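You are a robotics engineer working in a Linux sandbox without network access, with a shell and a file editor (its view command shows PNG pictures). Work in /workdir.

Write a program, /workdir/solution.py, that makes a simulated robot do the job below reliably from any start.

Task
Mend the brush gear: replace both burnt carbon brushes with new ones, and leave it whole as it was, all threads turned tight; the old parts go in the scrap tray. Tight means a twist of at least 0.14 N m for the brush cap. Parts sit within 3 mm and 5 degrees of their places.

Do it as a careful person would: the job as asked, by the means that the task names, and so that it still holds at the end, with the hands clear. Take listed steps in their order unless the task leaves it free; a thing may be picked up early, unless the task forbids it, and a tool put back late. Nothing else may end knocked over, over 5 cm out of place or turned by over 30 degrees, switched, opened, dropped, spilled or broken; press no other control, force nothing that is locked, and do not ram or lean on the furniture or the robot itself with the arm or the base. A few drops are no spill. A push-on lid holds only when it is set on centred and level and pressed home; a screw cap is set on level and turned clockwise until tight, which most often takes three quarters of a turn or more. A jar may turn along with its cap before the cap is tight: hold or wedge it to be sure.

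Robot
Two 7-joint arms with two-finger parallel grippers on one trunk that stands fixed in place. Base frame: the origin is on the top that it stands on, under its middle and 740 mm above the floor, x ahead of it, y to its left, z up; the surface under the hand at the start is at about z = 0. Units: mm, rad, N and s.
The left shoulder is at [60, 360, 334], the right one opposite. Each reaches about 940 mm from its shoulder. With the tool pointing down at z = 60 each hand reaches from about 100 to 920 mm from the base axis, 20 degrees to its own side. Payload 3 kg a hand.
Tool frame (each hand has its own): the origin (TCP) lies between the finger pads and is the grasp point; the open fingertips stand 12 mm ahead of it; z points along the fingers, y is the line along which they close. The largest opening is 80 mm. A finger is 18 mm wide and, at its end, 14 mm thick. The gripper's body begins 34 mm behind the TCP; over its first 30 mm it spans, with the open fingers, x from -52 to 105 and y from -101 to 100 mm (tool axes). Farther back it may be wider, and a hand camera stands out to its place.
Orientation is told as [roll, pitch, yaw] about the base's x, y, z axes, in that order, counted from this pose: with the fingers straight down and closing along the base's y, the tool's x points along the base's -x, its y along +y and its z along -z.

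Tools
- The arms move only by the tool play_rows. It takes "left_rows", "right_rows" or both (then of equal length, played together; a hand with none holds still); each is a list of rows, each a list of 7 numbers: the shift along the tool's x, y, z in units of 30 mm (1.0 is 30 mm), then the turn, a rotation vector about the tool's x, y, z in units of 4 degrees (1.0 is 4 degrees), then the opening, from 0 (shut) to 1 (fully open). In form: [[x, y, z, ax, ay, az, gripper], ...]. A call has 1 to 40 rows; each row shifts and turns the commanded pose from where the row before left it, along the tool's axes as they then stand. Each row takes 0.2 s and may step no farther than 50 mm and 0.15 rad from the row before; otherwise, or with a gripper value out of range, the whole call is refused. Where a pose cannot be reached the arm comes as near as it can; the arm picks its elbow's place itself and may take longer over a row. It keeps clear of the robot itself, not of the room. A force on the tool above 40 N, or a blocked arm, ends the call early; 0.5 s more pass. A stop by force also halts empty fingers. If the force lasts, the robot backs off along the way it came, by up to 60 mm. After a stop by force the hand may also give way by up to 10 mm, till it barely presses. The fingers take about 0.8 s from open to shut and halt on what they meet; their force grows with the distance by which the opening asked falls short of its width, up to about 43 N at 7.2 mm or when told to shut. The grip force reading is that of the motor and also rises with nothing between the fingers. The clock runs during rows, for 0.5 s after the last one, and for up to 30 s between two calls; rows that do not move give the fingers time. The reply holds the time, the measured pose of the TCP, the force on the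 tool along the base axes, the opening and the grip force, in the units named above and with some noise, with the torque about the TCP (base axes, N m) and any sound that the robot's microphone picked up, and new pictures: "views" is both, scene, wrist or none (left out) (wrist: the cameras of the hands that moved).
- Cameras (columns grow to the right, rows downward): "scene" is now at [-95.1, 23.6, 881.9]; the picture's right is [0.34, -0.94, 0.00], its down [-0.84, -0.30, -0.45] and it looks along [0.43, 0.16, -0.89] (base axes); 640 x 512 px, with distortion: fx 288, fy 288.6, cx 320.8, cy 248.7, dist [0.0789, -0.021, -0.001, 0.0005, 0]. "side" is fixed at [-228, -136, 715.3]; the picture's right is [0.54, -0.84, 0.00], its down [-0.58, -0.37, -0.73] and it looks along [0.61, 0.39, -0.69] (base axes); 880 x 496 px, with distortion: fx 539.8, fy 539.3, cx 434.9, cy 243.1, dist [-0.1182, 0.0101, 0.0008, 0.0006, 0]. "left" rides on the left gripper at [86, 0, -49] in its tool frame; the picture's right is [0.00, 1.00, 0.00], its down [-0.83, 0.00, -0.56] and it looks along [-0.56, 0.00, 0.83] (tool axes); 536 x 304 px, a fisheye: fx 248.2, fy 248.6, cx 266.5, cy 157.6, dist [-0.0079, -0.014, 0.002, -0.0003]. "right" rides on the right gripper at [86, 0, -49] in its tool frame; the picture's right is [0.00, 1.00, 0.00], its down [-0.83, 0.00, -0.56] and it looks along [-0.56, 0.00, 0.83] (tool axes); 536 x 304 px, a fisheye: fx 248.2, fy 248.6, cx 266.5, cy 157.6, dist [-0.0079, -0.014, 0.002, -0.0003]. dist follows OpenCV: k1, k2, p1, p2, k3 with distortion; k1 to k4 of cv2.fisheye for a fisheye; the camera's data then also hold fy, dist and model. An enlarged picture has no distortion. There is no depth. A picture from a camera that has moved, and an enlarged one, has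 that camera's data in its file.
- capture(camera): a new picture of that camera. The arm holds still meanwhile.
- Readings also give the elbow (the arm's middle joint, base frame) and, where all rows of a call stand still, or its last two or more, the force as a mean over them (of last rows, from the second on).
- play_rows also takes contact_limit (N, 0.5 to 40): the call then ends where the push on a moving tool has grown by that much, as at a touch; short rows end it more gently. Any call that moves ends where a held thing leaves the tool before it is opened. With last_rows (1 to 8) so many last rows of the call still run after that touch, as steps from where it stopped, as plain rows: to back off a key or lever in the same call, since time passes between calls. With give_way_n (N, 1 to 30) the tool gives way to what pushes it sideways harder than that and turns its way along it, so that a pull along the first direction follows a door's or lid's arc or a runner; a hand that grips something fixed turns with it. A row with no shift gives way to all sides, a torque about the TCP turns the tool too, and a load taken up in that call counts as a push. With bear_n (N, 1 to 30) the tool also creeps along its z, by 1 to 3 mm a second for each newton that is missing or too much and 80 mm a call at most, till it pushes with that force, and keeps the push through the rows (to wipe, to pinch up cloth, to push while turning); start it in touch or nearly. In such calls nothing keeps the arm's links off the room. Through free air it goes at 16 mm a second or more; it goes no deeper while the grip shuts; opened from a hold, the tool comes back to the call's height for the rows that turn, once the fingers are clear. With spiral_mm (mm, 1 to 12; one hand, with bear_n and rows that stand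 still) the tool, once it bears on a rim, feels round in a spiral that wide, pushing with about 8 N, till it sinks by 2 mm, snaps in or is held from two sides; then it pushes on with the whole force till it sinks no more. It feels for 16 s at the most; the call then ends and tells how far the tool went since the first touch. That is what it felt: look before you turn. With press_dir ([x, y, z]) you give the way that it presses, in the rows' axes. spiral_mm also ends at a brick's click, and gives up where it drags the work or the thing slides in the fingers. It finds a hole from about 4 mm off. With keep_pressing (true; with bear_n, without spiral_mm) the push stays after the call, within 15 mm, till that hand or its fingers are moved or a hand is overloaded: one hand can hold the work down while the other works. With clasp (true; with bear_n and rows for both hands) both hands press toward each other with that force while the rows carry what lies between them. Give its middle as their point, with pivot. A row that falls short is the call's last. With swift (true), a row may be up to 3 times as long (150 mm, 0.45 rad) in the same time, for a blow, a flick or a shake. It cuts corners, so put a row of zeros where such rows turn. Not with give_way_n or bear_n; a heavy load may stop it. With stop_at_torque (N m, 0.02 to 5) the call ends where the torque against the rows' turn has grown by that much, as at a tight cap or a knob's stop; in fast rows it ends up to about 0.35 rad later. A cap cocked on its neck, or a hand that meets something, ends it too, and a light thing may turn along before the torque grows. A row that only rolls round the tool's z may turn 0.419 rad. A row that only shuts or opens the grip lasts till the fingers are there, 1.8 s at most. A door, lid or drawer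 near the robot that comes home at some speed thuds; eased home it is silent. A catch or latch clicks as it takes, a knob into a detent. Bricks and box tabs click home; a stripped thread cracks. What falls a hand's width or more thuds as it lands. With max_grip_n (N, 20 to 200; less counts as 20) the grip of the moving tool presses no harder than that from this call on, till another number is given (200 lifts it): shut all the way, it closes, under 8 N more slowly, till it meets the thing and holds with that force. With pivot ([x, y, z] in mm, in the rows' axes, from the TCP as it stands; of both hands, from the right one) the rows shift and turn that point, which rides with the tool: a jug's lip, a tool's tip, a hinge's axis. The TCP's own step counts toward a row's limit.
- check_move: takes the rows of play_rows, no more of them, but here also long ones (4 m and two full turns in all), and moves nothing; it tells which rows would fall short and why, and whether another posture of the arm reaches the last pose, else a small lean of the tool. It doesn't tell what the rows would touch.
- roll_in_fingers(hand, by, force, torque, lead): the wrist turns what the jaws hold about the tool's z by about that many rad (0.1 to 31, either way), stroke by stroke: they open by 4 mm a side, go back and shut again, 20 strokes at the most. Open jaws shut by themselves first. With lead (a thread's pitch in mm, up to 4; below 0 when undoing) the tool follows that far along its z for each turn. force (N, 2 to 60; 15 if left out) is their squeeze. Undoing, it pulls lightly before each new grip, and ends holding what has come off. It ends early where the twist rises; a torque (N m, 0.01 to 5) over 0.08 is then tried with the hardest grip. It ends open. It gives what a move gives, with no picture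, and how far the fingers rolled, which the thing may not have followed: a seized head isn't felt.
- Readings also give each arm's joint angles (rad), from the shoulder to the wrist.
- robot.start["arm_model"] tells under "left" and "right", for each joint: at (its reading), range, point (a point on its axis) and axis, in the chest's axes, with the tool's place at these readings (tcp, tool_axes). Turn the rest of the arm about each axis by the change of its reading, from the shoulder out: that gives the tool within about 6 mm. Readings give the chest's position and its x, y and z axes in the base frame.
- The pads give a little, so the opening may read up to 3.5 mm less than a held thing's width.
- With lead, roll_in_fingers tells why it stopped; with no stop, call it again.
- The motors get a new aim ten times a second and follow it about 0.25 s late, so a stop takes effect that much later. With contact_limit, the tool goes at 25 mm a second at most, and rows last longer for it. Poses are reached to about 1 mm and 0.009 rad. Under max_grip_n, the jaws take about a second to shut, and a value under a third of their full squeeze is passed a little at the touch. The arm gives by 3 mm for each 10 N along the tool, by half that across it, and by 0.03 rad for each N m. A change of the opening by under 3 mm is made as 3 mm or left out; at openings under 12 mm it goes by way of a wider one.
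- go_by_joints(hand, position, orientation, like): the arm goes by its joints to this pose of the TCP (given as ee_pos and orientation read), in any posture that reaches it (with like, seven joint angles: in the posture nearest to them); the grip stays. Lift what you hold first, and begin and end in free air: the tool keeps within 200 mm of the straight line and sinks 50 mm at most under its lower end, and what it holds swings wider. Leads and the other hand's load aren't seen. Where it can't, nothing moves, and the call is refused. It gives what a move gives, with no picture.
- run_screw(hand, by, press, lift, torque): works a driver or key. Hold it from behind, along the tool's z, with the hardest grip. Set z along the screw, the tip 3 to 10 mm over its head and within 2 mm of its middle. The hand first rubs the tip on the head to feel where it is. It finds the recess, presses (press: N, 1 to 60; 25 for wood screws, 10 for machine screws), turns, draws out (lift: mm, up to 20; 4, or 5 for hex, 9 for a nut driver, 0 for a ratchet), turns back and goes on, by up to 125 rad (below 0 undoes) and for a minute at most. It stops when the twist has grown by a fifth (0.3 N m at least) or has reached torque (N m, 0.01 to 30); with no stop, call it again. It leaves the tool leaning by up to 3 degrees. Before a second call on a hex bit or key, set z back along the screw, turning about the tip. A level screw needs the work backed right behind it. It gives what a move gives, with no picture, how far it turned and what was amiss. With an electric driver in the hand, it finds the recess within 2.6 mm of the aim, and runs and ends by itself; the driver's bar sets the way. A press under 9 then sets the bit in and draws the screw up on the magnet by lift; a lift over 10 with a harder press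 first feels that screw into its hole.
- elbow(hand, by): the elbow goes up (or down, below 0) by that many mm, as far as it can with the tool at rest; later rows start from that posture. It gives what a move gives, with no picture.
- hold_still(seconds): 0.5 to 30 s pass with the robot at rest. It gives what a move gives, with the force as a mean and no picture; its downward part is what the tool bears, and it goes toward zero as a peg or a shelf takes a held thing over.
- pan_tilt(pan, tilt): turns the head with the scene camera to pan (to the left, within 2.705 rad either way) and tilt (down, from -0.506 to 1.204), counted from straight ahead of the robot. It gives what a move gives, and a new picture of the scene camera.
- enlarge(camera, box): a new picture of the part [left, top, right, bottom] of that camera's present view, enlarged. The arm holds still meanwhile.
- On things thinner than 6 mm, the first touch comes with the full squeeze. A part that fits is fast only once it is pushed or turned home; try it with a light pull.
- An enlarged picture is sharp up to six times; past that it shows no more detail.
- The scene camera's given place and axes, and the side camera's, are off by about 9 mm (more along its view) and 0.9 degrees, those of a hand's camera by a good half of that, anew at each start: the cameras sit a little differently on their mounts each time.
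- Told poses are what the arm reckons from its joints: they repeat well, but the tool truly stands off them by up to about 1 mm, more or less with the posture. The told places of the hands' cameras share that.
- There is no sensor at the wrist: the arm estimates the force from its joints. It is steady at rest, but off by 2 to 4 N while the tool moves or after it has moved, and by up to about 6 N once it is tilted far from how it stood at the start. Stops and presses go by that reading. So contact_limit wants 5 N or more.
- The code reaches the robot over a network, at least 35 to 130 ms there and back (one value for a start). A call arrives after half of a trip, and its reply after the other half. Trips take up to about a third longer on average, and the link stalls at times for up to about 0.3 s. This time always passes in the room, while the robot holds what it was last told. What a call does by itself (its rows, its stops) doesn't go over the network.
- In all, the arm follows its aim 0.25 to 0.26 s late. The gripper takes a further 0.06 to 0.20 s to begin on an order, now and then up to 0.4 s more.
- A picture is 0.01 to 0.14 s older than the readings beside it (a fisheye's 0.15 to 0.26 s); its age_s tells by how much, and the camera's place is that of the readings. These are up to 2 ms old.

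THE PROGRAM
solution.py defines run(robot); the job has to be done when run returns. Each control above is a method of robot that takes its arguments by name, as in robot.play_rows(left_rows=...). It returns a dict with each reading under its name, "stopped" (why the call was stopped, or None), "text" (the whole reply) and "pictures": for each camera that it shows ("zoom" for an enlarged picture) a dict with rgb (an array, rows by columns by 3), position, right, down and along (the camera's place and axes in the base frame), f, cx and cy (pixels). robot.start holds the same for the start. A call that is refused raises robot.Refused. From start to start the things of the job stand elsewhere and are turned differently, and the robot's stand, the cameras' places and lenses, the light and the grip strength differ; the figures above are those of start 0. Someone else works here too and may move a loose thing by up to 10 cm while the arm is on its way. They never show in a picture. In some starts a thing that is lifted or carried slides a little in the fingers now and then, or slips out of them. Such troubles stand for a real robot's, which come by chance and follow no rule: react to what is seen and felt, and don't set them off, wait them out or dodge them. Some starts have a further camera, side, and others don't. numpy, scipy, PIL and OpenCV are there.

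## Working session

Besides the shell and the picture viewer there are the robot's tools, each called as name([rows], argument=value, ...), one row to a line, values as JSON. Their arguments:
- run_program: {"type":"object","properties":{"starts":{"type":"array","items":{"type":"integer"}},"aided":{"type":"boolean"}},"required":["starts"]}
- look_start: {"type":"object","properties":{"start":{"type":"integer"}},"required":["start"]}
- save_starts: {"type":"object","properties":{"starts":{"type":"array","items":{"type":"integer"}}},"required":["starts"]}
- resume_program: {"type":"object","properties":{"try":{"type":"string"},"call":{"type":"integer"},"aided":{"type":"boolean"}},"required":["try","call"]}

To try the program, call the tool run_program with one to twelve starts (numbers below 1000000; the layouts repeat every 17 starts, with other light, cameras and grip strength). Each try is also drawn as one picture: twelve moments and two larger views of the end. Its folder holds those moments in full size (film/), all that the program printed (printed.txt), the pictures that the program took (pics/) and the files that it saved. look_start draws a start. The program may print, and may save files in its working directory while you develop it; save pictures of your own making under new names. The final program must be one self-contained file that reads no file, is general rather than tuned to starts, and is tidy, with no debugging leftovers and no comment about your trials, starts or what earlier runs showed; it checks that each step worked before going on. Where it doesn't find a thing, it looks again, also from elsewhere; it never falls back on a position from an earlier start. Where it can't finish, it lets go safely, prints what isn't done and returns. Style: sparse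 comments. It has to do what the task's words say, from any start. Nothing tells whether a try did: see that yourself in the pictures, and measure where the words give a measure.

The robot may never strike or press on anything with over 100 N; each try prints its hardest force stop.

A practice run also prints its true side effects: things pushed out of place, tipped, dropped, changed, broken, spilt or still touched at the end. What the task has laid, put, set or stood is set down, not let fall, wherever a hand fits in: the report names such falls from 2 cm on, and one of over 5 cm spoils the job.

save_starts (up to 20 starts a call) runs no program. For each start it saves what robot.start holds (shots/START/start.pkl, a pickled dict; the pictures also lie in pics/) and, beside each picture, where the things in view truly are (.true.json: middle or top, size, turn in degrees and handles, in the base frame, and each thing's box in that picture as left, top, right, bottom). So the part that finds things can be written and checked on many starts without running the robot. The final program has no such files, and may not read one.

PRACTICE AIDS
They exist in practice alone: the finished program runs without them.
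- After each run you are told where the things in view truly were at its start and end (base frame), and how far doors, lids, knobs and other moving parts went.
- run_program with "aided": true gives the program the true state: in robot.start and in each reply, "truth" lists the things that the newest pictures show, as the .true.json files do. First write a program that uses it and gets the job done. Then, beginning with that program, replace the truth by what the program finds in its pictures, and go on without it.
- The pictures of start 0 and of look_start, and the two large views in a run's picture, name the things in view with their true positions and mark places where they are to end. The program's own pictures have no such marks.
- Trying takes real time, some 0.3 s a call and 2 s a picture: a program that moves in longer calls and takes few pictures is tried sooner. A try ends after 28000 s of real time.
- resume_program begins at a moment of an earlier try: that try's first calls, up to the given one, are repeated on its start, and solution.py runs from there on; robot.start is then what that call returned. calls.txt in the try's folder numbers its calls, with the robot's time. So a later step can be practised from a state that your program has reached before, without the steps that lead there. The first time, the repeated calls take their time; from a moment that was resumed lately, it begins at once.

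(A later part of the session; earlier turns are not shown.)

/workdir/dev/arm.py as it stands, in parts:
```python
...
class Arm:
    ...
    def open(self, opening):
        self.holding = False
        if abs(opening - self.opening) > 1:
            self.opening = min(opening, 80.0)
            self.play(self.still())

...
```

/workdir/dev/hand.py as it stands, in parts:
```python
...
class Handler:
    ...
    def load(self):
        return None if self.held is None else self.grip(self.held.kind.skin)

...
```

run_program(starts=[142,143,144,145,146,147,148,149])

```text
start 142: the program ran to its end; ended at 517 s after 348 calls; force stops 0; side effects: none; picture: runs/063_start142/film.png
truly, at the start (base frame, mm): new carbon brush middle [294.0, 317.0, 23.0], turned -151.0 degrees; new carbon brush middle [184.0, 124.0, 23.0], turned 146.0 degrees; brush guard middle [290.0, 64.0, 104.0], turned -135.0 degrees; scrap top [481.0, 197.0, 4.0], turned -124.0 degrees; leaflet middle [601.0, 29.0, 133.0], turned -143.0 degrees; yellow coil middle [523.0, 460.0, 12.0], turned -116.0 degrees; blue coil middle [590.0, 392.0, 12.0], turned -139.0 degrees; hand nut middle [633.0, 315.0, 8.0], turned -135.0 degrees; blue coil middle [590.0, 534.0, 12.0], turned -150.0 degrees; red coil middle [654.0, 463.0, 12.0], turned -155.0 degrees; scrap tray middle [481.0, 197.0, 15.0], turned -124.0 degrees; connection board middle [721.0, 368.0, 9.0], turned -135.0 degrees
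truly, at the end (base frame, mm): new carbon brush middle [265.0, 39.0, 81.0], turned -135.0 degrees; new carbon brush middle [315.0, 88.0, 81.0], turned 45.0 degrees; brush guard middle [290.0, 64.0, 104.0], turned -135.0 degrees; burnt carbon brush middle [469.0, 175.0, 27.0], turned -135.0 degrees; burnt carbon brush middle [498.0, 218.0, 27.0], turned -135.0 degrees; scrap top [481.0, 197.0, 4.0], turned -124.0 degrees; scrap tray middle [481.0, 197.0, 15.0], turned -124.0 degrees; leaflet middle [601.0, 29.0, 133.0], turned -143.0 degrees

start 143: the program ran to its end; ended at 522 s after 345 calls; force stops 1, the hardest at 40 N; side effects: none; picture: runs/063_start143/film.png
truly, at the start (base frame, mm): new carbon brush middle [529.0, 237.0, 23.0], turned 172.0 degrees; new carbon brush middle [159.0, 182.0, 23.0], turned -9.0 degrees; brush guard middle [290.0, 64.0, 104.0], turned -135.0 degrees; scrap top [458.0, 144.0, 4.0], turned 134.0 degrees; leaflet middle [590.0, -2.0, 133.0], turned -136.0 degrees; yellow coil middle [523.0, 460.0, 12.0], turned -116.0 degrees; blue coil middle [590.0, 392.0, 12.0], turned -139.0 degrees; scrap tray middle [458.0, 144.0, 15.0], turned 134.0 degrees; hand nut middle [633.0, 315.0, 8.0], turned -135.0 degrees; red coil middle [654.0, 463.0, 12.0], turned -155.0 degrees; blue coil middle [590.0, 534.0, 12.0], turned -150.0 degrees; connection board middle [721.0, 368.0, 9.0], turned -135.0 degrees
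truly, at the end (base frame, mm): new carbon brush middle [315.0, 89.0, 81.0], turned -135.0 degrees; new carbon brush middle [265.0, 39.0, 81.0], turned 45.0 degrees; brush guard middle [290.0, 64.0, 104.0], turned -135.0 degrees; burnt carbon brush middle [476.0, 126.0, 27.0], turned -95.0 degrees; burnt carbon brush middle [440.0, 162.0, 27.0], turned -135.0 degrees; scrap top [458.0, 144.0, 4.0], turned 134.0 degrees; scrap tray middle [458.0, 144.0, 15.0], turned 134.0 degrees; leaflet middle [590.0, -2.0, 133.0], turned -136.0 degrees

start 144: the program ran to its end; ended at 948 s after 668 calls; force stops 0; side effects: none; picture: runs/063_start144/film.png
truly, at the start (base frame, mm): new carbon brush middle [394.0, 89.0, 31.0], turned 41.0 degrees; new carbon brush middle [156.0, 149.0, 23.0], turned 9.0 degrees; brush guard middle [290.0, 64.0, 104.0], turned -135.0 degrees; scrap top [503.0, 215.0, 4.0], turned -91.0 degrees; leaflet middle [559.0, -50.0, 133.0], turned -136.0 degrees; yellow coil middle [523.0, 460.0, 12.0], turned -116.0 degrees; blue coil middle [590.0, 392.0, 12.0], turned -139.0 degrees; blue coil middle [590.0, 534.0, 12.0], turned -150.0 degrees; red coil middle [654.0, 463.0, 12.0], turned -155.0 degrees; hand nut middle [633.0, 315.0, 8.0], turned -135.0 degrees; scrap tray middle [503.0, 215.0, 15.0], turned -91.0 degrees
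truly, at the end (base frame, mm): new carbon brush middle [315.0, 89.0, 81.0], turned -135.0 degrees; new carbon brush middle [265.0, 39.0, 81.0], turned 45.0 degrees; brush guard middle [290.0, 64.0, 104.0], turned -135.0 degrees; burnt carbon brush middle [507.0, 189.0, 27.0], turned -135.0 degrees; burnt carbon brush middle [505.0, 241.0, 27.0], turned -135.0 degrees; scrap top [503.0, 215.0, 4.0], turned -91.0 degrees; leaflet middle [559.0, -50.0, 133.0], turned -136.0 degrees; scrap tray middle [503.0, 215.0, 15.0], turned -91.0 degrees

start 145: the program ran to its end; ended at 694 s after 506 calls; force stops 1, the hardest at 40 N; side effects: none; picture: runs/063_start145/film.png
truly, at the start (base frame, mm): new carbon brush middle [215.0, 138.0, 23.0], turned -101.0 degrees; new carbon brush middle [330.0, 239.0, 23.0], turned -20.0 degrees; brush guard middle [325.0, 99.0, 104.0], turned -135.0 degrees; scrap top [518.0, 227.0, 4.0], turned 132.0 degrees; leaflet middle [655.0, 48.0, 133.0], turned -129.0 degrees; yellow coil middle [559.0, 495.0, 12.0], turned -116.0 degrees; blue coil middle [626.0, 428.0, 12.0], turned -139.0 degrees; blue coil middle [626.0, 569.0, 12.0], turned -150.0 degrees; scrap tray middle [518.0, 227.0, 15.0], turned 132.0 degrees; red coil middle [689.0, 499.0, 12.0], turned -155.0 degrees; hand nut middle [668.0, 350.0, 8.0], turned -135.0 degrees
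truly, at the end (base frame, mm): new carbon brush middle [301.0, 74.0, 81.0], turned -135.0 degrees; new carbon brush middle [350.0, 124.0, 81.0], turned 45.0 degrees; brush guard middle [325.0, 99.0, 104.0], turned -135.0 degrees; burnt carbon brush middle [541.0, 205.0, 27.0], turned -135.0 degrees; burnt carbon brush middle [501.0, 248.0, 27.0], turned -135.0 degrees; scrap top [519.0, 228.0, 4.0], turned 132.0 degrees; scrap tray middle [519.0, 228.0, 15.0], turned 132.0 degrees; leaflet middle [655.0, 48.0, 133.0], turned -129.0 degrees

start 146: the program ran to its end; ended at 568 s after 393 calls; force stops 1, the hardest at 40 N; side effects: none; picture: runs/063_start146/film.png
truly, at the start (base frame, mm): new carbon brush middle [215.0, 248.0, 23.0], turned 82.0 degrees; new carbon brush middle [275.0, 221.0, 23.0], turned -135.0 degrees; brush guard middle [290.0, 64.0, 104.0], turned -135.0 degrees; scrap top [459.0, 222.0, 4.0], turned -135.0 degrees; leaflet middle [531.0, 22.0, 133.0], turned -136.0 degrees; yellow coil middle [523.0, 460.0, 12.0], turned -116.0 degrees; blue coil middle [590.0, 392.0, 12.0], turned -139.0 degrees; blue coil middle [590.0, 534.0, 12.0], turned -150.0 degrees; red coil middle [654.0, 463.0, 12.0], turned -155.0 degrees; hand nut middle [633.0, 315.0, 8.0], turned -135.0 degrees; scrap tray middle [459.0, 222.0, 15.0], turned -135.0 degrees; connection board middle [721.0, 368.0, 9.0], turned -135.0 degrees
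truly, at the end (base frame, mm): new carbon brush middle [265.0, 39.0, 81.0], turned 45.0 degrees; new carbon brush middle [314.0, 89.0, 81.0], turned -135.0 degrees; brush guard middle [290.0, 64.0, 104.0], turned -134.0 degrees; burnt carbon brush middle [443.0, 203.0, 27.0], turned -135.0 degrees; burnt carbon brush middle [480.0, 242.0, 27.0], turned -135.0 degrees; scrap top [459.0, 222.0, 4.0], turned -135.0 degrees; leaflet middle [531.0, 22.0, 133.0], turned -136.0 degrees; scrap tray middle [459.0, 222.0, 15.0], turned -135.0 degrees

start 147: the program ran to its end; ended at 533 s after 367 calls; force stops 1, the hardest at 40 N; side effects: none; picture: runs/063_start147/film.png
truly, at the start (base frame, mm): new carbon brush middle [232.0, 167.0, 23.0], turned 140.0 degrees; new carbon brush middle [460.0, 364.0, 23.0], turned -171.0 degrees; brush guard middle [290.0, 64.0, 104.0], turned -135.0 degrees; scrap top [492.0, 188.0, 4.0], turned -117.0 degrees; yellow coil middle [523.0, 460.0, 12.0], turned -116.0 degrees; leaflet middle [561.0, -50.0, 133.0], turned -142.0 degrees; blue coil middle [590.0, 534.0, 12.0], turned -150.0 degrees; blue coil middle [590.0, 392.0, 12.0], turned -139.0 degrees; red coil middle [654.0, 463.0, 12.0], turned -155.0 degrees; hand nut middle [633.0, 315.0, 8.0], turned -135.0 degrees; connection board middle [721.0, 368.0, 9.0], turned -135.0 degrees; scrap tray middle [492.0, 188.0, 15.0], turned -117.0 degrees
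truly, at the end (base frame, mm): new carbon brush middle [265.0, 39.0, 81.0], turned 46.0 degrees; new carbon brush middle [315.0, 88.0, 81.0], turned -135.0 degrees; brush guard middle [290.0, 64.0, 104.0], turned -135.0 degrees; burnt carbon brush middle [483.0, 163.0, 27.0], turned -135.0 degrees; burnt carbon brush middle [504.0, 210.0, 27.0], turned -135.0 degrees; scrap top [493.0, 188.0, 4.0], turned -117.0 degrees; leaflet middle [561.0, -50.0, 133.0], turned -142.0 degrees; scrap tray middle [493.0, 188.0, 15.0], turned -117.0 degrees

start 148: the program ran to its end; ended at 750 s after 487 calls; force stops 1, the hardest at 40 N; side effects: none; picture: runs/063_start148/film.png
truly, at the start (base frame, mm): new carbon brush middle [296.0, 248.0, 23.0], turned 165.0 degrees; new carbon brush middle [406.0, 158.0, 6.0], turned 85.0 degrees; brush guard middle [290.0, 64.0, 104.0], turned -135.0 degrees; scrap top [484.0, 214.0, 4.0], turned -146.0 degrees; leaflet middle [561.0, -9.0, 133.0], turned -127.0 degrees; blue coil middle [590.0, 392.0, 12.0], turned -139.0 degrees; yellow coil middle [523.0, 460.0, 12.0], turned -116.0 degrees; hand nut middle [633.0, 315.0, 8.0], turned -135.0 degrees; red coil middle [654.0, 463.0, 12.0], turned -155.0 degrees; blue coil middle [590.0, 534.0, 12.0], turned -150.0 degrees; scrap tray middle [484.0, 214.0, 15.0], turned -146.0 degrees
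truly, at the end (base frame, mm): new carbon brush middle [265.0, 39.0, 81.0], turned 45.0 degrees; new carbon brush middle [315.0, 88.0, 81.0], turned 45.0 degrees; brush guard middle [290.0, 64.0, 104.0], turned -135.0 degrees; burnt carbon brush middle [463.0, 201.0, 27.0], turned -135.0 degrees; burnt carbon brush middle [506.0, 230.0, 27.0], turned -135.0 degrees; scrap top [484.0, 215.0, 4.0], turned -146.0 degrees; leaflet middle [561.0, -9.0, 133.0], turned -127.0 degrees; scrap tray middle [484.0, 215.0, 15.0], turned -146.0 degrees

start 149: the program ran to its end; ended at 515 s after 335 calls; force stops 0; side effects: none; picture: runs/063_start149/film.png
truly, at the start (base frame, mm): new carbon brush middle [327.0, 311.0, 23.0], turned 62.0 degrees; new carbon brush middle [430.0, 430.0, 23.0], turned 156.0 degrees; brush guard middle [290.0, 64.0, 104.0], turned -135.0 degrees; scrap top [462.0, 209.0, 4.0], turned -146.0 degrees; leaflet middle [558.0, -40.0, 133.0], turned -144.0 degrees; yellow coil middle [523.0, 460.0, 12.0], turned -116.0 degrees; blue coil middle [590.0, 392.0, 12.0], turned -139.0 degrees; blue coil middle [590.0, 534.0, 12.0], turned -150.0 degrees; scrap tray middle [462.0, 209.0, 15.0], turned -146.0 degrees; red coil middle [654.0, 463.0, 12.0], turned -155.0 degrees; hand nut middle [633.0, 315.0, 8.0], turned -135.0 degrees
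truly, at the end (base frame, mm): new carbon brush middle [314.0, 88.0, 81.0], turned 45.0 degrees; new carbon brush middle [265.0, 39.0, 81.0], turned -135.0 degrees; brush guard middle [290.0, 64.0, 104.0], turned -135.0 degrees; burnt carbon brush middle [441.0, 192.0, 27.0], turned -135.0 degrees; burnt carbon brush middle [485.0, 222.0, 27.0], turned -135.0 degrees; scrap top [463.0, 210.0, 4.0], turned -146.0 degrees; leaflet middle [558.0, -40.0, 133.0], turned -144.0 degrees; scrap tray middle [463.0, 210.0, 15.0], turned -146.0 degrees
```

```bash
cd /workdir; for d in runs/063_*; do echo "== $d: printed: $(cat $d/printed.txt | head -3)"; done; ls runs/063_start144/pics | wc -l; ls runs/063_start144/pics | tail -5; ls runs/063_start144/film; cat mini.sh; du -sh runs; df -h /workdir | tail -1
```

```text
== runs/063_start142: printed: 
== runs/063_start143: printed: 
== runs/063_start144: printed: 
== runs/063_start145: printed: 
== runs/063_start146: printed: 
== runs/063_start147: printed: 
== runs/063_start148: printed: 
== runs/063_start149: printed: 
144
702_zoom.png
713_zoom.json
713_zoom.png
722_zoom.json
722_zoom.png
00_0s.png
01_35s.png
02_75s.png
03_111s.png
04_157s.png
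05_219s.png
06_345s.png
07_477s.png
08_621s.png
09_728s.png
10_852s.png
11_948s.png
# mini.sh FILE : experiment program for resume_program
cd /workdir; cat dev/{geo,fit,shapes,coarse,calib,sight,room,arm}.py > solution.py; cat >> solution.py <<'X'

np.set_printoptions(suppress=True, precision=1, linewidth=200)
def trace(*a): pass
def trace_short(*a): pass
def mk(robot):
    arm = Arm.__new__(Arm)
    arm.robot, arm.side = robot, 'right'
    arm.shoulder, arm.height, arm.roll_range = vec(60, -360), 334, [-3.65, 2.08]
    arm.mount, arm.holding, arm.opening = np.zeros(6), False, 0
    arm.read(robot.start); arm.axes = arm.at.R
    return arm
X
cat $1 >> solution.py
3.6G	runs
/dev/vda        252G  5.1G   77G   7% /
```

View /workdir/runs/063_start144/film.png

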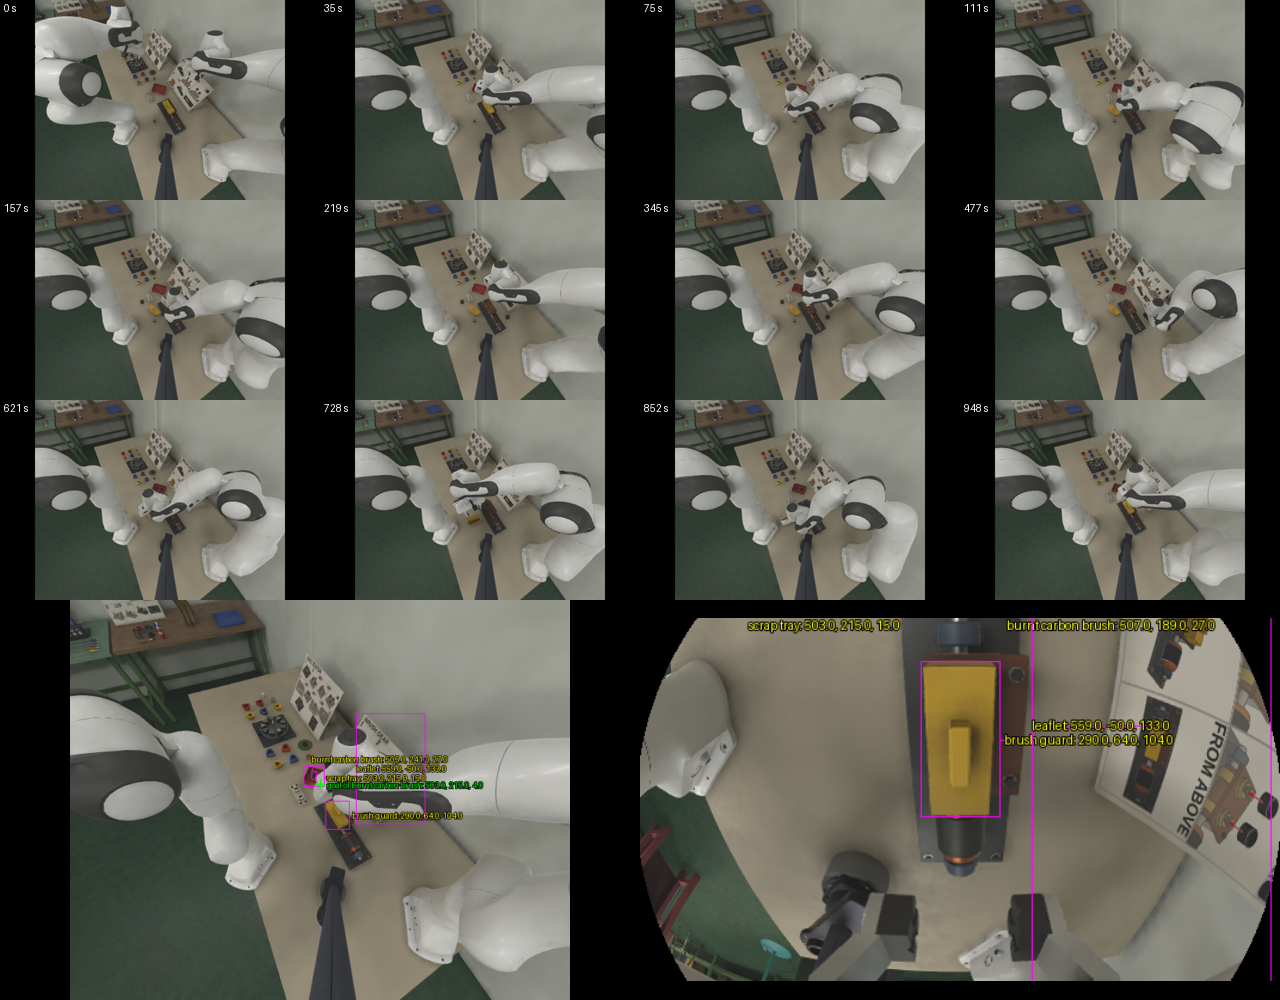

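```bash
cd /workdir; cut -d' ' -f4- runs/063_start144/calls.txt | sort | uniq -c | sort -rn | head; python - <<'X'
import json,glob
for d in sorted(glob.glob('runs/06[23]_*')):
    fs=sorted(glob.glob(d+'/pics/*zoom.json'))
    out=[]
    for f in fs:
        j=json.load(open(f)); out.append(j)
    print(d,len(fs), list(out[3].keys()) if d.endswith('133') else '')
X
```

```text
    481 play_rows
     98 check_move
     68 enlarge
     17 elbow
      4 go_by_joints
runs/062_start133 36 ['position', 'right', 'down', 'along', 'f', 'cx', 'cy', 'age_s']
runs/062_start134 38 
runs/062_start135 34 
runs/062_start136 33 
runs/062_start137 34 
runs/062_start138 38 
runs/062_start139 34 
runs/062_start140 34 
runs/062_start141 34 
runs/063_start142 33 
runs/063_start143 33 
runs/063_start144 68 
runs/063_start145 47 
runs/063_start146 33 
runs/063_start147 36 
runs/063_start148 41 
runs/063_start149 34 
```

run_program(starts=[150,151,152,153,154,155,156,157,158,159,160,161])

```text
start 150: the program ran to its end; ended at 614 s after 407 calls; force stops 0; side effects: none; picture: runs/064_start150/film.png
truly, at the start (base frame, mm): new carbon brush middle [399.0, 200.0, 6.0], turned -172.0 degrees; new carbon brush middle [164.0, 131.0, 23.0], turned 95.0 degrees; brush guard middle [290.0, 64.0, 104.0], turned -135.0 degrees; scrap top [495.0, 240.0, 4.0], turned -128.0 degrees; leaflet middle [612.0, 7.0, 133.0], turned -143.0 degrees; yellow coil middle [523.0, 460.0, 12.0], turned -116.0 degrees; blue coil middle [590.0, 392.0, 12.0], turned -139.0 degrees; blue coil middle [590.0, 534.0, 12.0], turned -150.0 degrees; red coil middle [654.0, 463.0, 12.0], turned -155.0 degrees; hand nut middle [633.0, 315.0, 8.0], turned -135.0 degrees; scrap tray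 middle [495.0, 240.0, 15.0], turned -128.0 degrees; connection board middle [721.0, 368.0, 9.0], turned -135.0 degrees
truly, at the end (base frame, mm): new carbon brush middle [315.0, 88.0, 81.0], turned -135.0 degrees; new carbon brush middle [265.0, 39.0, 81.0], turned -135.0 degrees; brush guard middle [290.0, 64.0, 104.0], turned -135.0 degrees; burnt carbon brush middle [480.0, 217.0, 27.0], turned -135.0 degrees; burnt carbon brush middle [512.0, 257.0, 27.0], turned -135.0 degrees; scrap top [495.0, 240.0, 4.0], turned -128.0 degrees; leaflet middle [612.0, 7.0, 133.0], turned -143.0 degrees; scrap tray middle [495.0, 240.0, 15.0], turned -128.0 degrees

start 151: the program ran to its end; ended at 762 s after 615 calls; force stops 0; side effects: none; picture: runs/064_start151/film.png
truly, at the start (base frame, mm): new carbon brush middle [382.0, -24.0, 23.0], turned -84.0 degrees; new carbon brush middle [241.0, 256.0, 23.0], turned 0.0 degrees; brush guard middle [290.0, 64.0, 104.0], turned -135.0 degrees; scrap top [490.0, 194.0, 4.0], turned -147.0 degrees; leaflet middle [556.0, -63.0, 133.0], turned -142.0 degrees; scrap tray middle [490.0, 194.0, 15.0], turned -147.0 degrees; yellow coil middle [523.0, 460.0, 12.0], turned -116.0 degrees; blue coil middle [590.0, 392.0, 12.0], turned -139.0 degrees; hand nut middle [633.0, 315.0, 8.0], turned -135.0 degrees
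truly, at the end (base frame, mm): new carbon brush middle [315.0, 89.0, 81.0], turned 45.0 degrees; new carbon brush middle [265.0, 39.0, 81.0], turned 45.0 degrees; brush cap middle [315.0, 88.0, 94.0], turned -128.0 degrees; brush cap middle [265.0, 39.0, 94.0], turned -62.0 degrees; brush guard middle [68.0, 176.0, 24.0], turned -72.0 degrees; burnt carbon brush middle [469.0, 179.0, 27.0], turned -135.0 degrees; burnt carbon brush middle [512.0, 208.0, 27.0], turned -135.0 degrees; scrap top [491.0, 194.0, 4.0], turned -147.0 degrees; scrap tray middle [491.0, 194.0, 15.0], turned -147.0 degrees; leaflet middle [556.0, -63.0, 133.0], turned -142.0 degrees
Stopped: the hand cannot get at a guard. Not done: putting the guard back, taking the hand away.

start 152: the program ran to its end; ended at 520 s after 359 calls; force stops 1, the hardest at 40 N; side effects: none; picture: runs/064_start152/film.png
truly, at the start (base frame, mm): new carbon brush middle [154.0, 131.0, 23.0], turned -133.0 degrees; new carbon brush middle [326.0, -24.0, 23.0], turned 0.0 degrees; brush guard middle [290.0, 64.0, 104.0], turned -135.0 degrees; scrap top [487.0, 162.0, 4.0], turned -129.0 degrees; leaflet middle [539.0, -44.0, 133.0], turned -135.0 degrees; yellow coil middle [523.0, 460.0, 12.0], turned -116.0 degrees; blue coil middle [590.0, 392.0, 12.0], turned -139.0 degrees; scrap tray middle [487.0, 162.0, 15.0], turned -129.0 degrees; hand nut middle [633.0, 315.0, 8.0], turned -135.0 degrees; blue coil middle [590.0, 534.0, 12.0], turned -150.0 degrees; red coil middle [654.0, 463.0, 12.0], turned -155.0 degrees
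truly, at the end (base frame, mm): new carbon brush middle [265.0, 39.0, 81.0], turned -135.0 degrees; new carbon brush middle [315.0, 88.0, 81.0], turned 45.0 degrees; brush guard middle [290.0, 64.0, 104.0], turned -135.0 degrees; burnt carbon brush middle [473.0, 143.0, 27.0], turned -135.0 degrees; burnt carbon brush middle [506.0, 184.0, 27.0], turned -135.0 degrees; scrap top [487.0, 163.0, 4.0], turned -129.0 degrees; leaflet middle [539.0, -44.0, 133.0], turned -135.0 degrees; scrap tray middle [487.0, 163.0, 15.0], turned -129.0 degrees

start 153: the program ran to its end; ended at 523 s after 346 calls; force stops 1, the hardest at 40 N; side effects: none; picture: runs/064_start153/film.png
truly, at the start (base frame, mm): new carbon brush middle [179.0, 134.0, 23.0], turned -106.0 degrees; new carbon brush middle [239.0, 246.0, 23.0], turned 113.0 degrees; brush guard middle [290.0, 64.0, 104.0], turned -135.0 degrees; scrap top [456.0, 192.0, 4.0], turned 151.0 degrees; yellow coil middle [523.0, 460.0, 12.0], turned -116.0 degrees; leaflet middle [568.0, -24.0, 133.0], turned -127.0 degrees; blue coil middle [590.0, 392.0, 12.0], turned -139.0 degrees; blue coil middle [590.0, 534.0, 12.0], turned -150.0 degrees; red coil middle [654.0, 463.0, 12.0], turned -155.0 degrees; scrap tray middle [456.0, 192.0, 15.0], turned 151.0 degrees; hand nut middle [633.0, 315.0, 8.0], turned -135.0 degrees; connection board middle [721.0, 368.0, 9.0], turned -135.0 degrees
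truly, at the end (base frame, mm): new carbon brush middle [314.0, 88.0, 81.0], turned -135.0 degrees; new carbon brush middle [265.0, 39.0, 81.0], turned 45.0 degrees; brush guard middle [290.0, 64.0, 104.0], turned -135.0 degrees; burnt carbon brush middle [481.0, 179.0, 27.0], turned -135.0 degrees; burnt carbon brush middle [434.0, 204.0, 27.0], turned -135.0 degrees; scrap top [456.0, 192.0, 4.0], turned 151.0 degrees; scrap tray middle [456.0, 192.0, 15.0], turned 151.0 degrees; leaflet middle [568.0, -24.0, 133.0], turned -127.0 degrees

start 154: the program ran to its end; ended at 558 s after 391 calls; force stops 1, the hardest at 40 N; side effects: none; picture: runs/064_start154/film.png
truly, at the start (base frame, mm): new carbon brush middle [231.0, 426.0, 23.0], turned 59.0 degrees; new carbon brush middle [340.0, 293.0, 23.0], turned 44.0 degrees; brush guard middle [325.0, 99.0, 104.0], turned -135.0 degrees; scrap top [487.0, 224.0, 4.0], turned -30.0 degrees; leaflet middle [639.0, 59.0, 133.0], turned -130.0 degrees; yellow coil middle [559.0, 495.0, 12.0], turned -116.0 degrees; blue coil middle [626.0, 569.0, 12.0], turned -150.0 degrees; scrap tray middle [487.0, 224.0, 15.0], turned -30.0 degrees
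truly, at the end (base frame, mm): new carbon brush middle [301.0, 74.0, 81.0], turned 45.0 degrees; new carbon brush middle [350.0, 124.0, 81.0], turned 45.0 degrees; brush guard middle [325.0, 99.0, 104.0], turned -135.0 degrees; burnt carbon brush middle [511.0, 213.0, 27.0], turned -135.0 degrees; burnt carbon brush middle [464.0, 238.0, 27.0], turned -135.0 degrees; scrap top [488.0, 225.0, 4.0], turned -30.0 degrees; scrap tray middle [488.0, 225.0, 15.0], turned -30.0 degrees; leaflet middle [639.0, 59.0, 133.0], turned -130.0 degrees

start 155: the program ran to its end; ended at 565 s after 388 calls; force stops 0; side effects: none; picture: runs/064_start155/film.png
truly, at the start (base frame, mm): new carbon brush middle [259.0, 173.0, 23.0], turned 34.0 degrees; new carbon brush middle [384.0, 428.0, 23.0], turned -92.0 degrees; brush guard middle [325.0, 99.0, 104.0], turned -135.0 degrees; scrap top [512.0, 263.0, 4.0], turned 54.0 degrees; leaflet middle [550.0, -36.0, 133.0], turned -120.0 degrees; yellow coil middle [559.0, 495.0, 12.0], turned -116.0 degrees; scrap tray middle [512.0, 263.0, 15.0], turned 54.0 degrees; blue coil middle [626.0, 569.0, 12.0], turned -150.0 degrees; blue coil middle [626.0, 428.0, 12.0], turned -139.0 degrees
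truly, at the end (base frame, mm): new carbon brush middle [350.0, 124.0, 81.0], turned 45.0 degrees; new carbon brush middle [300.0, 74.0, 81.0], turned 45.0 degrees; brush guard middle [325.0, 99.0, 104.0], turned -135.0 degrees; burnt carbon brush middle [497.0, 240.0, 27.0], turned -135.0 degrees; burnt carbon brush middle [521.0, 272.0, 27.0], turned -175.0 degrees; scrap top [512.0, 263.0, 4.0], turned 54.0 degrees; leaflet middle [550.0, -36.0, 133.0], turned -120.0 degrees; scrap tray middle [512.0, 263.0, 15.0], turned 54.0 degrees

start 156: the program ran to its end; ended at 874 s after 603 calls; force stops 0; side effects: none; picture: runs/064_start156/film.png
truly, at the start (base frame, mm): new carbon brush middle [94.0, 56.0, 23.0], turned -133.0 degrees; new carbon brush middle [189.0, 81.0, 23.0], turned 163.0 degrees; brush guard middle [219.0, -7.0, 104.0], turned -135.0 degrees; scrap top [369.0, 123.0, 4.0], turned 135.0 degrees; leaflet middle [510.0, -24.0, 133.0], turned -135.0 degrees; hand nut middle [562.0, 244.0, 8.0], turned -135.0 degrees; blue coil middle [520.0, 322.0, 12.0], turned -139.0 degrees; scrap tray middle [369.0, 123.0, 15.0], turned 135.0 degrees; yellow coil middle [453.0, 389.0, 12.0], turned -116.0 degrees; connection board middle [651.0, 297.0, 9.0], turned -135.0 degrees; red coil middle [583.0, 392.0, 12.0], turned -155.0 degrees
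truly, at the end (base frame, mm): new carbon brush middle [194.0, -32.0, 81.0], turned -135.0 degrees; new carbon brush middle [244.0, 18.0, 81.0], turned -135.0 degrees; brush guard middle [219.0, -7.0, 104.0], turned -135.0 degrees; burnt carbon brush middle [388.0, 103.0, 27.0], turned -135.0 degrees; burnt carbon brush middle [352.0, 140.0, 27.0], turned -135.0 degrees; scrap top [369.0, 123.0, 4.0], turned 135.0 degrees; scrap tray middle [369.0, 123.0, 15.0], turned 135.0 degrees; leaflet middle [510.0, -24.0, 133.0], turned -135.0 degrees

start 157: the program ran to its end; ended at 508 s after 359 calls; force stops 0; side effects: none; picture: runs/064_start157/film.png
truly, at the start (base frame, mm): new carbon brush middle [225.0, 216.0, 23.0], turned -112.0 degrees; new carbon brush middle [255.0, 184.0, 23.0], turned 30.0 degrees; brush guard middle [325.0, 99.0, 104.0], turned -135.0 degrees; scrap top [485.0, 221.0, 4.0], turned 169.0 degrees; leaflet middle [596.0, 26.0, 133.0], turned -140.0 degrees; yellow coil middle [559.0, 495.0, 12.0], turned -116.0 degrees; blue coil middle [626.0, 569.0, 12.0], turned -150.0 degrees; blue coil middle [626.0, 428.0, 12.0], turned -139.0 degrees; red coil middle [689.0, 499.0, 12.0], turned -155.0 degrees; scrap tray middle [485.0, 221.0, 15.0], turned 169.0 degrees
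truly, at the end (base frame, mm): new carbon brush middle [300.0, 74.0, 81.0], turned -135.0 degrees; new carbon brush middle [350.0, 124.0, 81.0], turned 45.0 degrees; brush guard middle [325.0, 99.0, 104.0], turned -135.0 degrees; burnt carbon brush middle [510.0, 215.0, 27.0], turned -136.0 degrees; burnt carbon brush middle [460.0, 224.0, 27.0], turned -135.0 degrees; scrap top [485.0, 221.0, 4.0], turned 169.0 degrees; scrap tray middle [485.0, 221.0, 15.0], turned 169.0 degrees; leaflet middle [596.0, 26.0, 133.0], turned -140.0 degrees

start 158: the program ran to its end; ended at 506 s after 333 calls; force stops 0; side effects: none; picture: runs/064_start158/film.png
truly, at the start (base frame, mm): new carbon brush middle [252.0, 280.0, 23.0], turned 91.0 degrees; new carbon brush middle [134.0, 94.0, 23.0], turned 109.0 degrees; brush guard middle [255.0, 28.0, 104.0], turned -135.0 degrees; scrap top [418.0, 164.0, 4.0], turned -148.0 degrees; leaflet middle [523.0, -34.0, 133.0], turned -132.0 degrees; yellow coil middle [488.0, 424.0, 12.0], turned -116.0 degrees; blue coil middle [555.0, 357.0, 12.0], turned -139.0 degrees; hand nut middle [598.0, 279.0, 8.0], turned -135.0 degrees; scrap tray middle [418.0, 164.0, 15.0], turned -148.0 degrees; blue coil middle [555.0, 499.0, 12.0], turned -150.0 degrees; red coil middle [619.0, 428.0, 12.0], turned -155.0 degrees
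truly, at the end (base frame, mm): new carbon brush middle [230.0, 3.0, 81.0], turned 46.0 degrees; new carbon brush middle [279.0, 53.0, 81.0], turned 46.0 degrees; brush guard middle [255.0, 28.0, 104.0], turned -135.0 degrees; burnt carbon brush middle [397.0, 149.0, 27.0], turned -135.0 degrees; burnt carbon brush middle [440.0, 179.0, 27.0], turned -135.0 degrees; scrap top [418.0, 165.0, 4.0], turned -148.0 degrees; leaflet middle [523.0, -34.0, 133.0], turned -132.0 degrees; scrap tray middle [418.0, 165.0, 15.0], turned -148.0 degrees

start 159: the program ran to its end; ended at 502 s after 342 calls; force stops 0; side effects: none; picture: runs/064_start159/film.png
truly, at the start (base frame, mm): new carbon brush middle [294.0, 317.0, 23.0], turned -151.0 degrees; new carbon brush middle [184.0, 124.0, 23.0], turned 146.0 degrees; brush guard middle [290.0, 64.0, 104.0], turned -135.0 degrees; scrap top [481.0, 197.0, 4.0], turned -124.0 degrees; leaflet middle [601.0, 29.0, 133.0], turned -143.0 degrees; yellow coil middle [523.0, 460.0, 12.0], turned -116.0 degrees; blue coil middle [590.0, 534.0, 12.0], turned -150.0 degrees; blue coil middle [590.0, 392.0, 12.0], turned -139.0 degrees; red coil middle [654.0, 463.0, 12.0], turned -155.0 degrees; scrap tray middle [481.0, 197.0, 15.0], turned -124.0 degrees; hand nut middle [633.0, 315.0, 8.0], turned -135.0 degrees
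truly, at the end (base frame, mm): new carbon brush middle [265.0, 39.0, 81.0], turned -135.0 degrees; new carbon brush middle [315.0, 89.0, 81.0], turned 45.0 degrees; brush guard middle [290.0, 64.0, 104.0], turned -135.0 degrees; burnt carbon brush middle [467.0, 175.0, 27.0], turned -135.0 degrees; burnt carbon brush middle [498.0, 218.0, 27.0], turned -135.0 degrees; scrap top [481.0, 197.0, 4.0], turned -124.0 degrees; scrap tray middle [481.0, 197.0, 15.0], turned -124.0 degrees; leaflet middle [601.0, 29.0, 133.0], turned -143.0 degrees

start 160: the program ran to its end; ended at 514 s after 337 calls; force stops 0; side effects: none; picture: runs/064_start160/film.png
truly, at the start (base frame, mm): new carbon brush middle [529.0, 237.0, 23.0], turned 172.0 degrees; new carbon brush middle [159.0, 182.0, 23.0], turned -9.0 degrees; brush guard middle [290.0, 64.0, 104.0], turned -135.0 degrees; scrap top [458.0, 144.0, 4.0], turned 134.0 degrees; leaflet middle [590.0, -2.0, 133.0], turned -136.0 degrees; yellow coil middle [523.0, 460.0, 12.0], turned -116.0 degrees; blue coil middle [590.0, 392.0, 12.0], turned -139.0 degrees; blue coil middle [590.0, 534.0, 12.0], turned -150.0 degrees; red coil middle [654.0, 463.0, 12.0], turned -155.0 degrees; hand nut middle [633.0, 315.0, 8.0], turned -135.0 degrees; scrap tray middle [458.0, 144.0, 15.0], turned 134.0 degrees; connection board middle [721.0, 368.0, 9.0], turned -135.0 degrees
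truly, at the end (base frame, mm): new carbon brush middle [315.0, 88.0, 81.0], turned -135.0 degrees; new carbon brush middle [265.0, 39.0, 81.0], turned 45.0 degrees; brush guard middle [290.0, 64.0, 104.0], turned -135.0 degrees; burnt carbon brush middle [476.0, 124.0, 27.0], turned -95.0 degrees; burnt carbon brush middle [440.0, 163.0, 27.0], turned -135.0 degrees; scrap top [458.0, 144.0, 4.0], turned 134.0 degrees; scrap tray middle [458.0, 144.0, 15.0], turned 134.0 degrees; leaflet middle [590.0, -2.0, 133.0], turned -136.0 degrees

start 161: the program ran to its end; ended at 508 s after 342 calls; force stops 0; side effects: none; picture: runs/064_start161/film.png
truly, at the start (base frame, mm): new carbon brush middle [394.0, 89.0, 31.0], turned 41.0 degrees; new carbon brush middle [156.0, 149.0, 23.0], turned 9.0 degrees; brush guard middle [290.0, 64.0, 104.0], turned -135.0 degrees; scrap top [503.0, 215.0, 4.0], turned -91.0 degrees; leaflet middle [559.0, -50.0, 133.0], turned -136.0 degrees; yellow coil middle [523.0, 460.0, 12.0], turned -116.0 degrees; blue coil middle [590.0, 392.0, 12.0], turned -139.0 degrees; scrap tray middle [503.0, 215.0, 15.0], turned -91.0 degrees; blue coil middle [590.0, 534.0, 12.0], turned -150.0 degrees; hand nut middle [633.0, 315.0, 8.0], turned -135.0 degrees; red coil middle [654.0, 463.0, 12.0], turned -155.0 degrees
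truly, at the end (base frame, mm): new carbon brush middle [315.0, 89.0, 81.0], turned -135.0 degrees; new carbon brush middle [266.0, 39.0, 81.0], turned 45.0 degrees; brush guard middle [290.0, 64.0, 104.0], turned -135.0 degrees; burnt carbon brush middle [503.0, 189.0, 27.0], turned -135.0 degrees; burnt carbon brush middle [503.0, 241.0, 27.0], turned -135.0 degrees; scrap top [503.0, 215.0, 4.0], turned -91.0 degrees; leaflet middle [559.0, -50.0, 133.0], turned -136.0 degrees; scrap tray middle [503.0, 215.0, 15.0], turned -91.0 degrees
```

View /workdir/runs/064_start151/film.png

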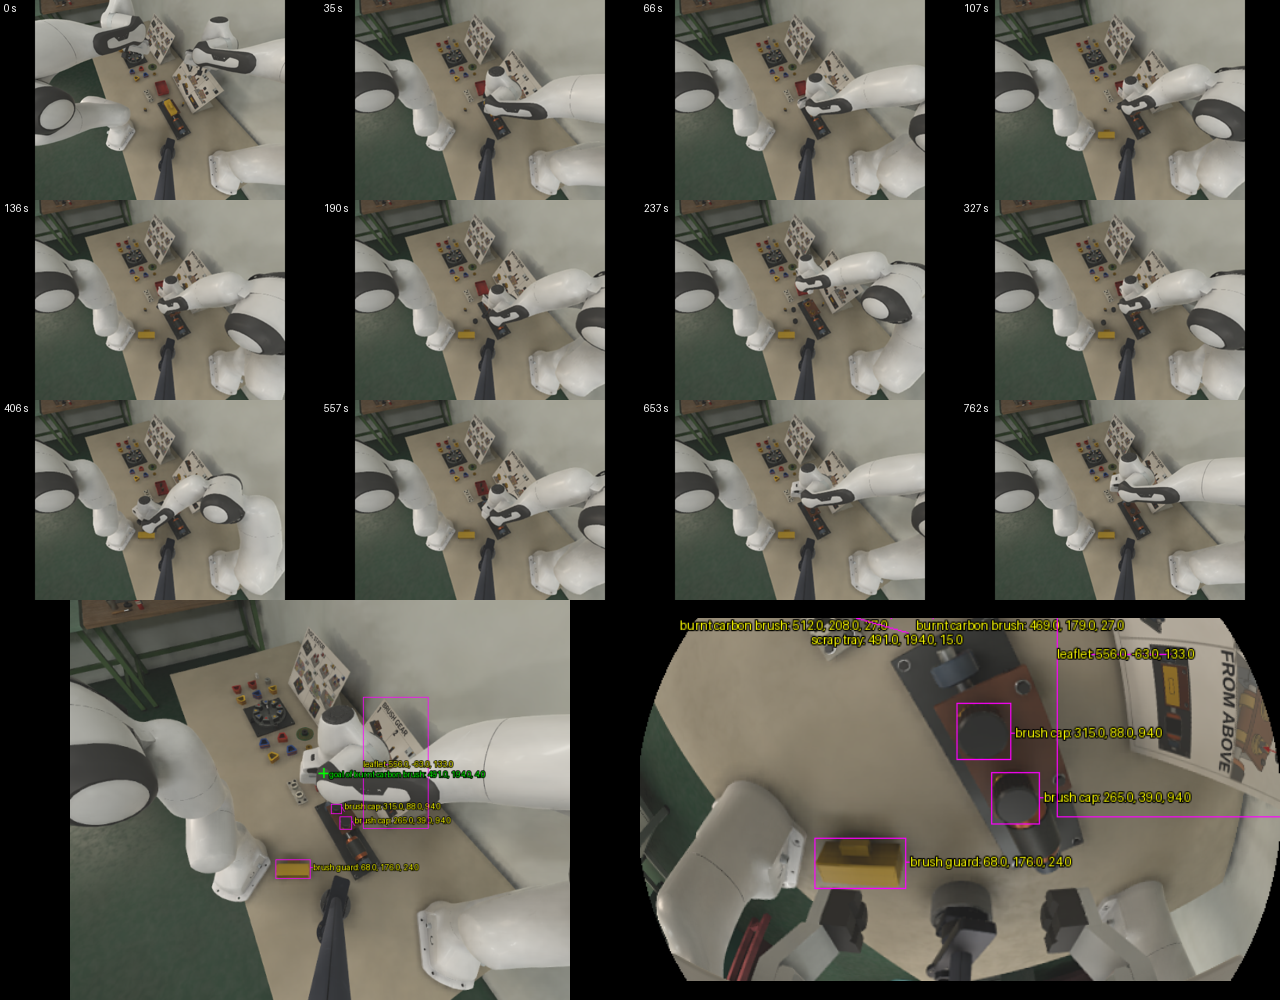

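```bash
cd /workdir; cp solution.py final_v1.py; ls runs/064_start151/pics | grep png | tr '\n' ' '; echo; tail -230 runs/064_start151/calls.txt | awk '{printf "%s:%s:%s ", $1,$2,substr($4,1,5)}' | fold -w 200; cat dev/dbg.py | head -80
```

```text
000_left.png 000_right.png 000_scene.png 000_side.png 012_zoom.png 018_zoom.png 024_zoom.png 029_zoom.png 033_zoom.png 039_zoom.png 045_zoom.png 049_zoom.png 055_zoom.png 061_zoom.png 076_zoom.png 082_zoom.png 090_zoom.png 095_zoom.png 140_zoom.png 183_zoom.png 192_zoom.png 200_zoom.png 205_zoom.png 215_zoom.png 223_zoom.png 232_zoom.png 251_zoom.png 262_zoom.png 270_zoom.png 274_zoom.png 284_zoom.png 291_zoom.png 295_zoom.png 303_zoom.png 308_zoom.png 315_zoom.png 345_zoom.png 365_zoom.png 375_zoom.png 411_zoom.png 417_zoom.png 422_zoom.png 442_zoom.png 455_zoom.png 484_zoom.png 
386:520.7:play_ 387:522.3:play_ 388:523.8:play_ 389:525.4:play_ 390:528.2:play_ 391:529.4:play_ 392:530.5:play_ 393:531.9:play_ 394:532.2:check 395:533.6:play_ 396:535.0:play_ 397:535.1:enlar 398:536.
3:play_ 399:538.1:play_ 400:539.4:play_ 401:540.6:play_ 402:540.7:check 403:542.5:play_ 404:544.3:play_ 405:546.2:play_ 406:547.8:play_ 407:549.5:play_ 408:551.0:play_ 409:552.6:play_ 410:552.7:enlar 
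411:554.1:play_ 412:557.4:play_ 413:558.4:play_ 414:565.5:play_ 415:566.5:play_ 416:569.5:play_ 417:570.3:play_ 418:571.7:play_ 419:576.6:play_ 420:578.0:play_ 421:580.9:play_ 422:581.7:play_ 423:583.
3:play_ 424:587.1:play_ 425:588.5:play_ 426:591.4:play_ 427:592.2:play_ 428:593.8:play_ 429:601.0:play_ 430:602.0:play_ 431:605.0:play_ 432:605.7:play_ 433:607.3:play_ 434:608.4:play_ 435:609.4:play_ 
436:610.3:play_ 437:610.4:enlar 438:610.8:check 439:610.9:check 440:611.0:check 441:612.8:play_ 442:614.6:play_ 443:616.4:play_ 444:617.9:play_ 445:619.5:play_ 446:621.1:play_ 447:622.2:go_by 448:622.
3:check 449:622.4:check 450:622.5:check 451:622.6:check 452:622.7:check 453:624.0:play_ 454:624.8:go_by 455:624.9:check 456:625.0:check 457:625.1:check 458:625.2:check 459:625.3:check 460:627.1:play_ 
461:628.9:play_ 462:630.6:play_ 463:632.2:play_ 464:633.8:play_ 465:635.0:go_by 466:635.0:check 467:635.1:check 468:635.2:check 469:635.3:check 470:635.4:check 471:637.2:play_ 472:638.8:play_ 473:640.
3:play_ 474:641.9:play_ 475:643.5:play_ 476:644.5:go_by 477:644.6:check 478:644.7:check 479:644.9:check 480:645.0:check 481:645.1:check 482:646.9:play_ 483:648.5:play_ 484:650.0:play_ 485:651.7:play_ 
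486:653.2:play_ 487:654.4:go_by 488:654.5:check 489:654.6:check 490:654.7:check 491:654.8:check 492:655.0:check 493:656.7:play_ 494:658.5:play_ 495:660.4:play_ 496:662.0:play_ 497:663.6:play_ 498:664.
6:go_by 499:664.7:check 500:664.8:check 501:664.9:check 502:665.0:check 503:665.1:check 504:667.1:play_ 505:668.7:play_ 506:670.2:play_ 507:671.8:play_ 508:673.4:play_ 509:674.5:go_by 510:674.6:check 
511:674.7:check 512:674.8:check 513:674.9:check 514:675.1:check 515:676.9:play_ 516:678.4:play_ 517:680.0:play_ 518:681.5:play_ 519:683.1:play_ 520:684.2:go_by 521:684.3:check 522:684.4:check 523:684.
5:check 524:684.5:check 525:684.7:check 526:686.0:play_ 527:686.8:go_by 528:686.9:check 529:687.0:check 530:687.1:check 531:687.2:check 532:687.3:check 533:689.1:play_ 534:690.8:play_ 535:692.3:play_ 
536:694.0:play_ 537:695.5:play_ 538:696.7:go_by 539:696.8:check 540:696.9:check 541:697.0:check 542:697.1:check 543:697.3:check 544:699.0:play_ 545:700.6:play_ 546:702.3:play_ 547:703.9:play_ 548:705.
5:play_ 549:706.5:go_by 550:706.6:check 551:706.7:check 552:706.8:check 553:706.9:check 554:707.0:check 555:709.0:play_ 556:710.8:play_ 557:712.6:play_ 558:714.1:play_ 559:715.7:play_ 560:716.9:go_by 
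561:717.0:check 562:717.1:check 563:717.3:check 564:717.4:check 565:717.5:check 566:718.9:play_ 567:719.6:go_by 568:719.8:check 569:719.8:check 570:719.9:check 571:720.0:check 572:720.2:check 573:721.
9:play_ 574:723.6:play_ 575:725.2:play_ 576:726.8:play_ 577:728.3:play_ 578:729.4:go_by 579:729.5:check 580:729.6:check 581:729.7:check 582:729.8:check 583:729.9:check 584:731.6:play_ 585:733.2:play_ 
586:734.8:play_ 587:736.4:play_ 588:737.9:play_ 589:739.1:go_by 590:739.2:check 591:739.3:check 592:739.4:check 593:739.6:check 594:739.8:check 595:741.5:play_ 596:743.3:play_ 597:745.1:play_ 598:746.
7:play_ 599:748.2:play_ 600:749.3:go_by 601:749.4:check 602:749.6:check 603:749.7:check 604:749.8:check 605:749.9:check 606:751.7:play_ 607:753.3:play_ 608:754.9:play_ 609:756.5:play_ 610:758.1:play_ 
611:759.2:go_by 612:759.3:check 613:759.4:check 614:760.4:play_ 615:761.7:play_ 

np.set_printoptions(suppress=True, precision=1, linewidth=200)
VERBOSE = True
LOGF = open('log.txt', 'w')
TRUTH = []


def log(*a):
    print(*a, file=LOGF, flush=True)


def extra(rep):
    t = rep['text'].split('\n')
    return [l for l in t if not l.startswith(('hardest', 'left_', 'right_', 'chest', 'head', 'time', 'stops so far', 'right joints', 'left joints'))]


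def trace(arm, rows, options):
    h = arm.here
    log(f"  t{arm.reply['time']:.1f} n{len(rows)} p{arm.at.p} y{math.degrees(h[3]):.1f} p{math.degrees(h[4]):.1f} w{arm.width} f{arm.force} tz{arm.torque[2]} e{arm.elbow.round()} j{arm.joints[2]:.1f},{arm.joints[4]:.1f},{arm.joints[5]:.1f}", options or '', *[e.replace('; the commanded pose is now the measured one', '').split('; the commanded pose now')[0] for e in extra(arm.reply)])


def pstr(pose):
    return f"{pose.p} yaw{math.degrees(pose.yaw):.1f} z{(pose.R[:, 2] * 100).round()}"


NAMES = {'guard': 'brush guard', 'new brush': 'new carbon brush', 'burnt brush': 'burnt carbon brush'}


def tstr(job, kind, p):
    ts = [t for t in job.arm.truth if t['name'] == NAMES.get(kind.name, kind.name) and 'centre' in t]
    if not ts: return ''
    t = min(ts, key=lambda t: np.linalg.norm(vec(*t['centre'])[:2] - p[:2]))
    return f"TRUE {t['centre']} yaw{t['yaw']} tilt{t['tilt']}"


def trace_seed(kind, rest, at, m, pose, score):
    log(f'    seed {kind.name} {rest}@{at[0]:.0f},{at[1]:.0f}:{m:.2f}>{score:.2f}')


def trace_glance(job, kind, pose, found, score):
    log('GLANCE', job.arm.pic_no, kind.name, pstr(pose), '->', found and pstr(found), f'{score:.2f}', tstr(job, kind, pose.p))
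    keep('glance', job, kind=kind.name, pose=(pose.p, pose.R))


def trace_pose(what, job, kind, pose):
    log(what.upper(), kind.name, pstr(pose), tstr(job, kind, pose.p), job.arm.mount * [1, 1, 1, 1e3, 1e3, 1e3] if what == 'gear' else '')
    if what in ('lost', 'found'): print(what, kind.name, pstr(pose), job.arm.reply['time']); keep(what, job, kind=kind.name)


HAND = [0, 0]


def trace_hand(a, b):
    HAND[:] = a, b


def trace_note(*a):
    log('NOTE', *a)
    if a[0] in ('LOST', 'MISS', 'CLINGS'): print(*a)


def trace_short(goals, short):
    if short: log('    short', [(g[:3].round().tolist(), round(math.degrees(g[3])), round(math.degrees(g[4]))) for g in goals[-1:]], short[:130])


def trace_error():
    import traceback
    log(traceback.format_exc())


def trace_grip(job, grip, slid):
    d = Rotation.from_matrix(grip.R @ job.grip.R.T).as_rotvec(degrees=True)[1]
    log('GRIP', job.arm.pic_no, job.held.kind.name, job.grip.p, '->', grip.p - job.grip.p, f'{d:.1f} {HAND[0]:.2f} {HAND[1]:.2f}', 'SLID' * bool(slid), pstr(job.arm.at * grip), tstr(job, job.held.kind, job.arm.at.p))
    if slid: print('slid', job.held.kind.name, job.arm.reply['time'])
    keep('grip', job, kind=job.held.kind.name)


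def trace_sits(job, thing, pose, share, score):
    log('SITS', job.arm.pic_no, thing.kind.name, pose.p - thing.pose.p, f'{share:.2f} {score:.2f}', pose.p, tstr(job, thing.kind, pose.p))
```

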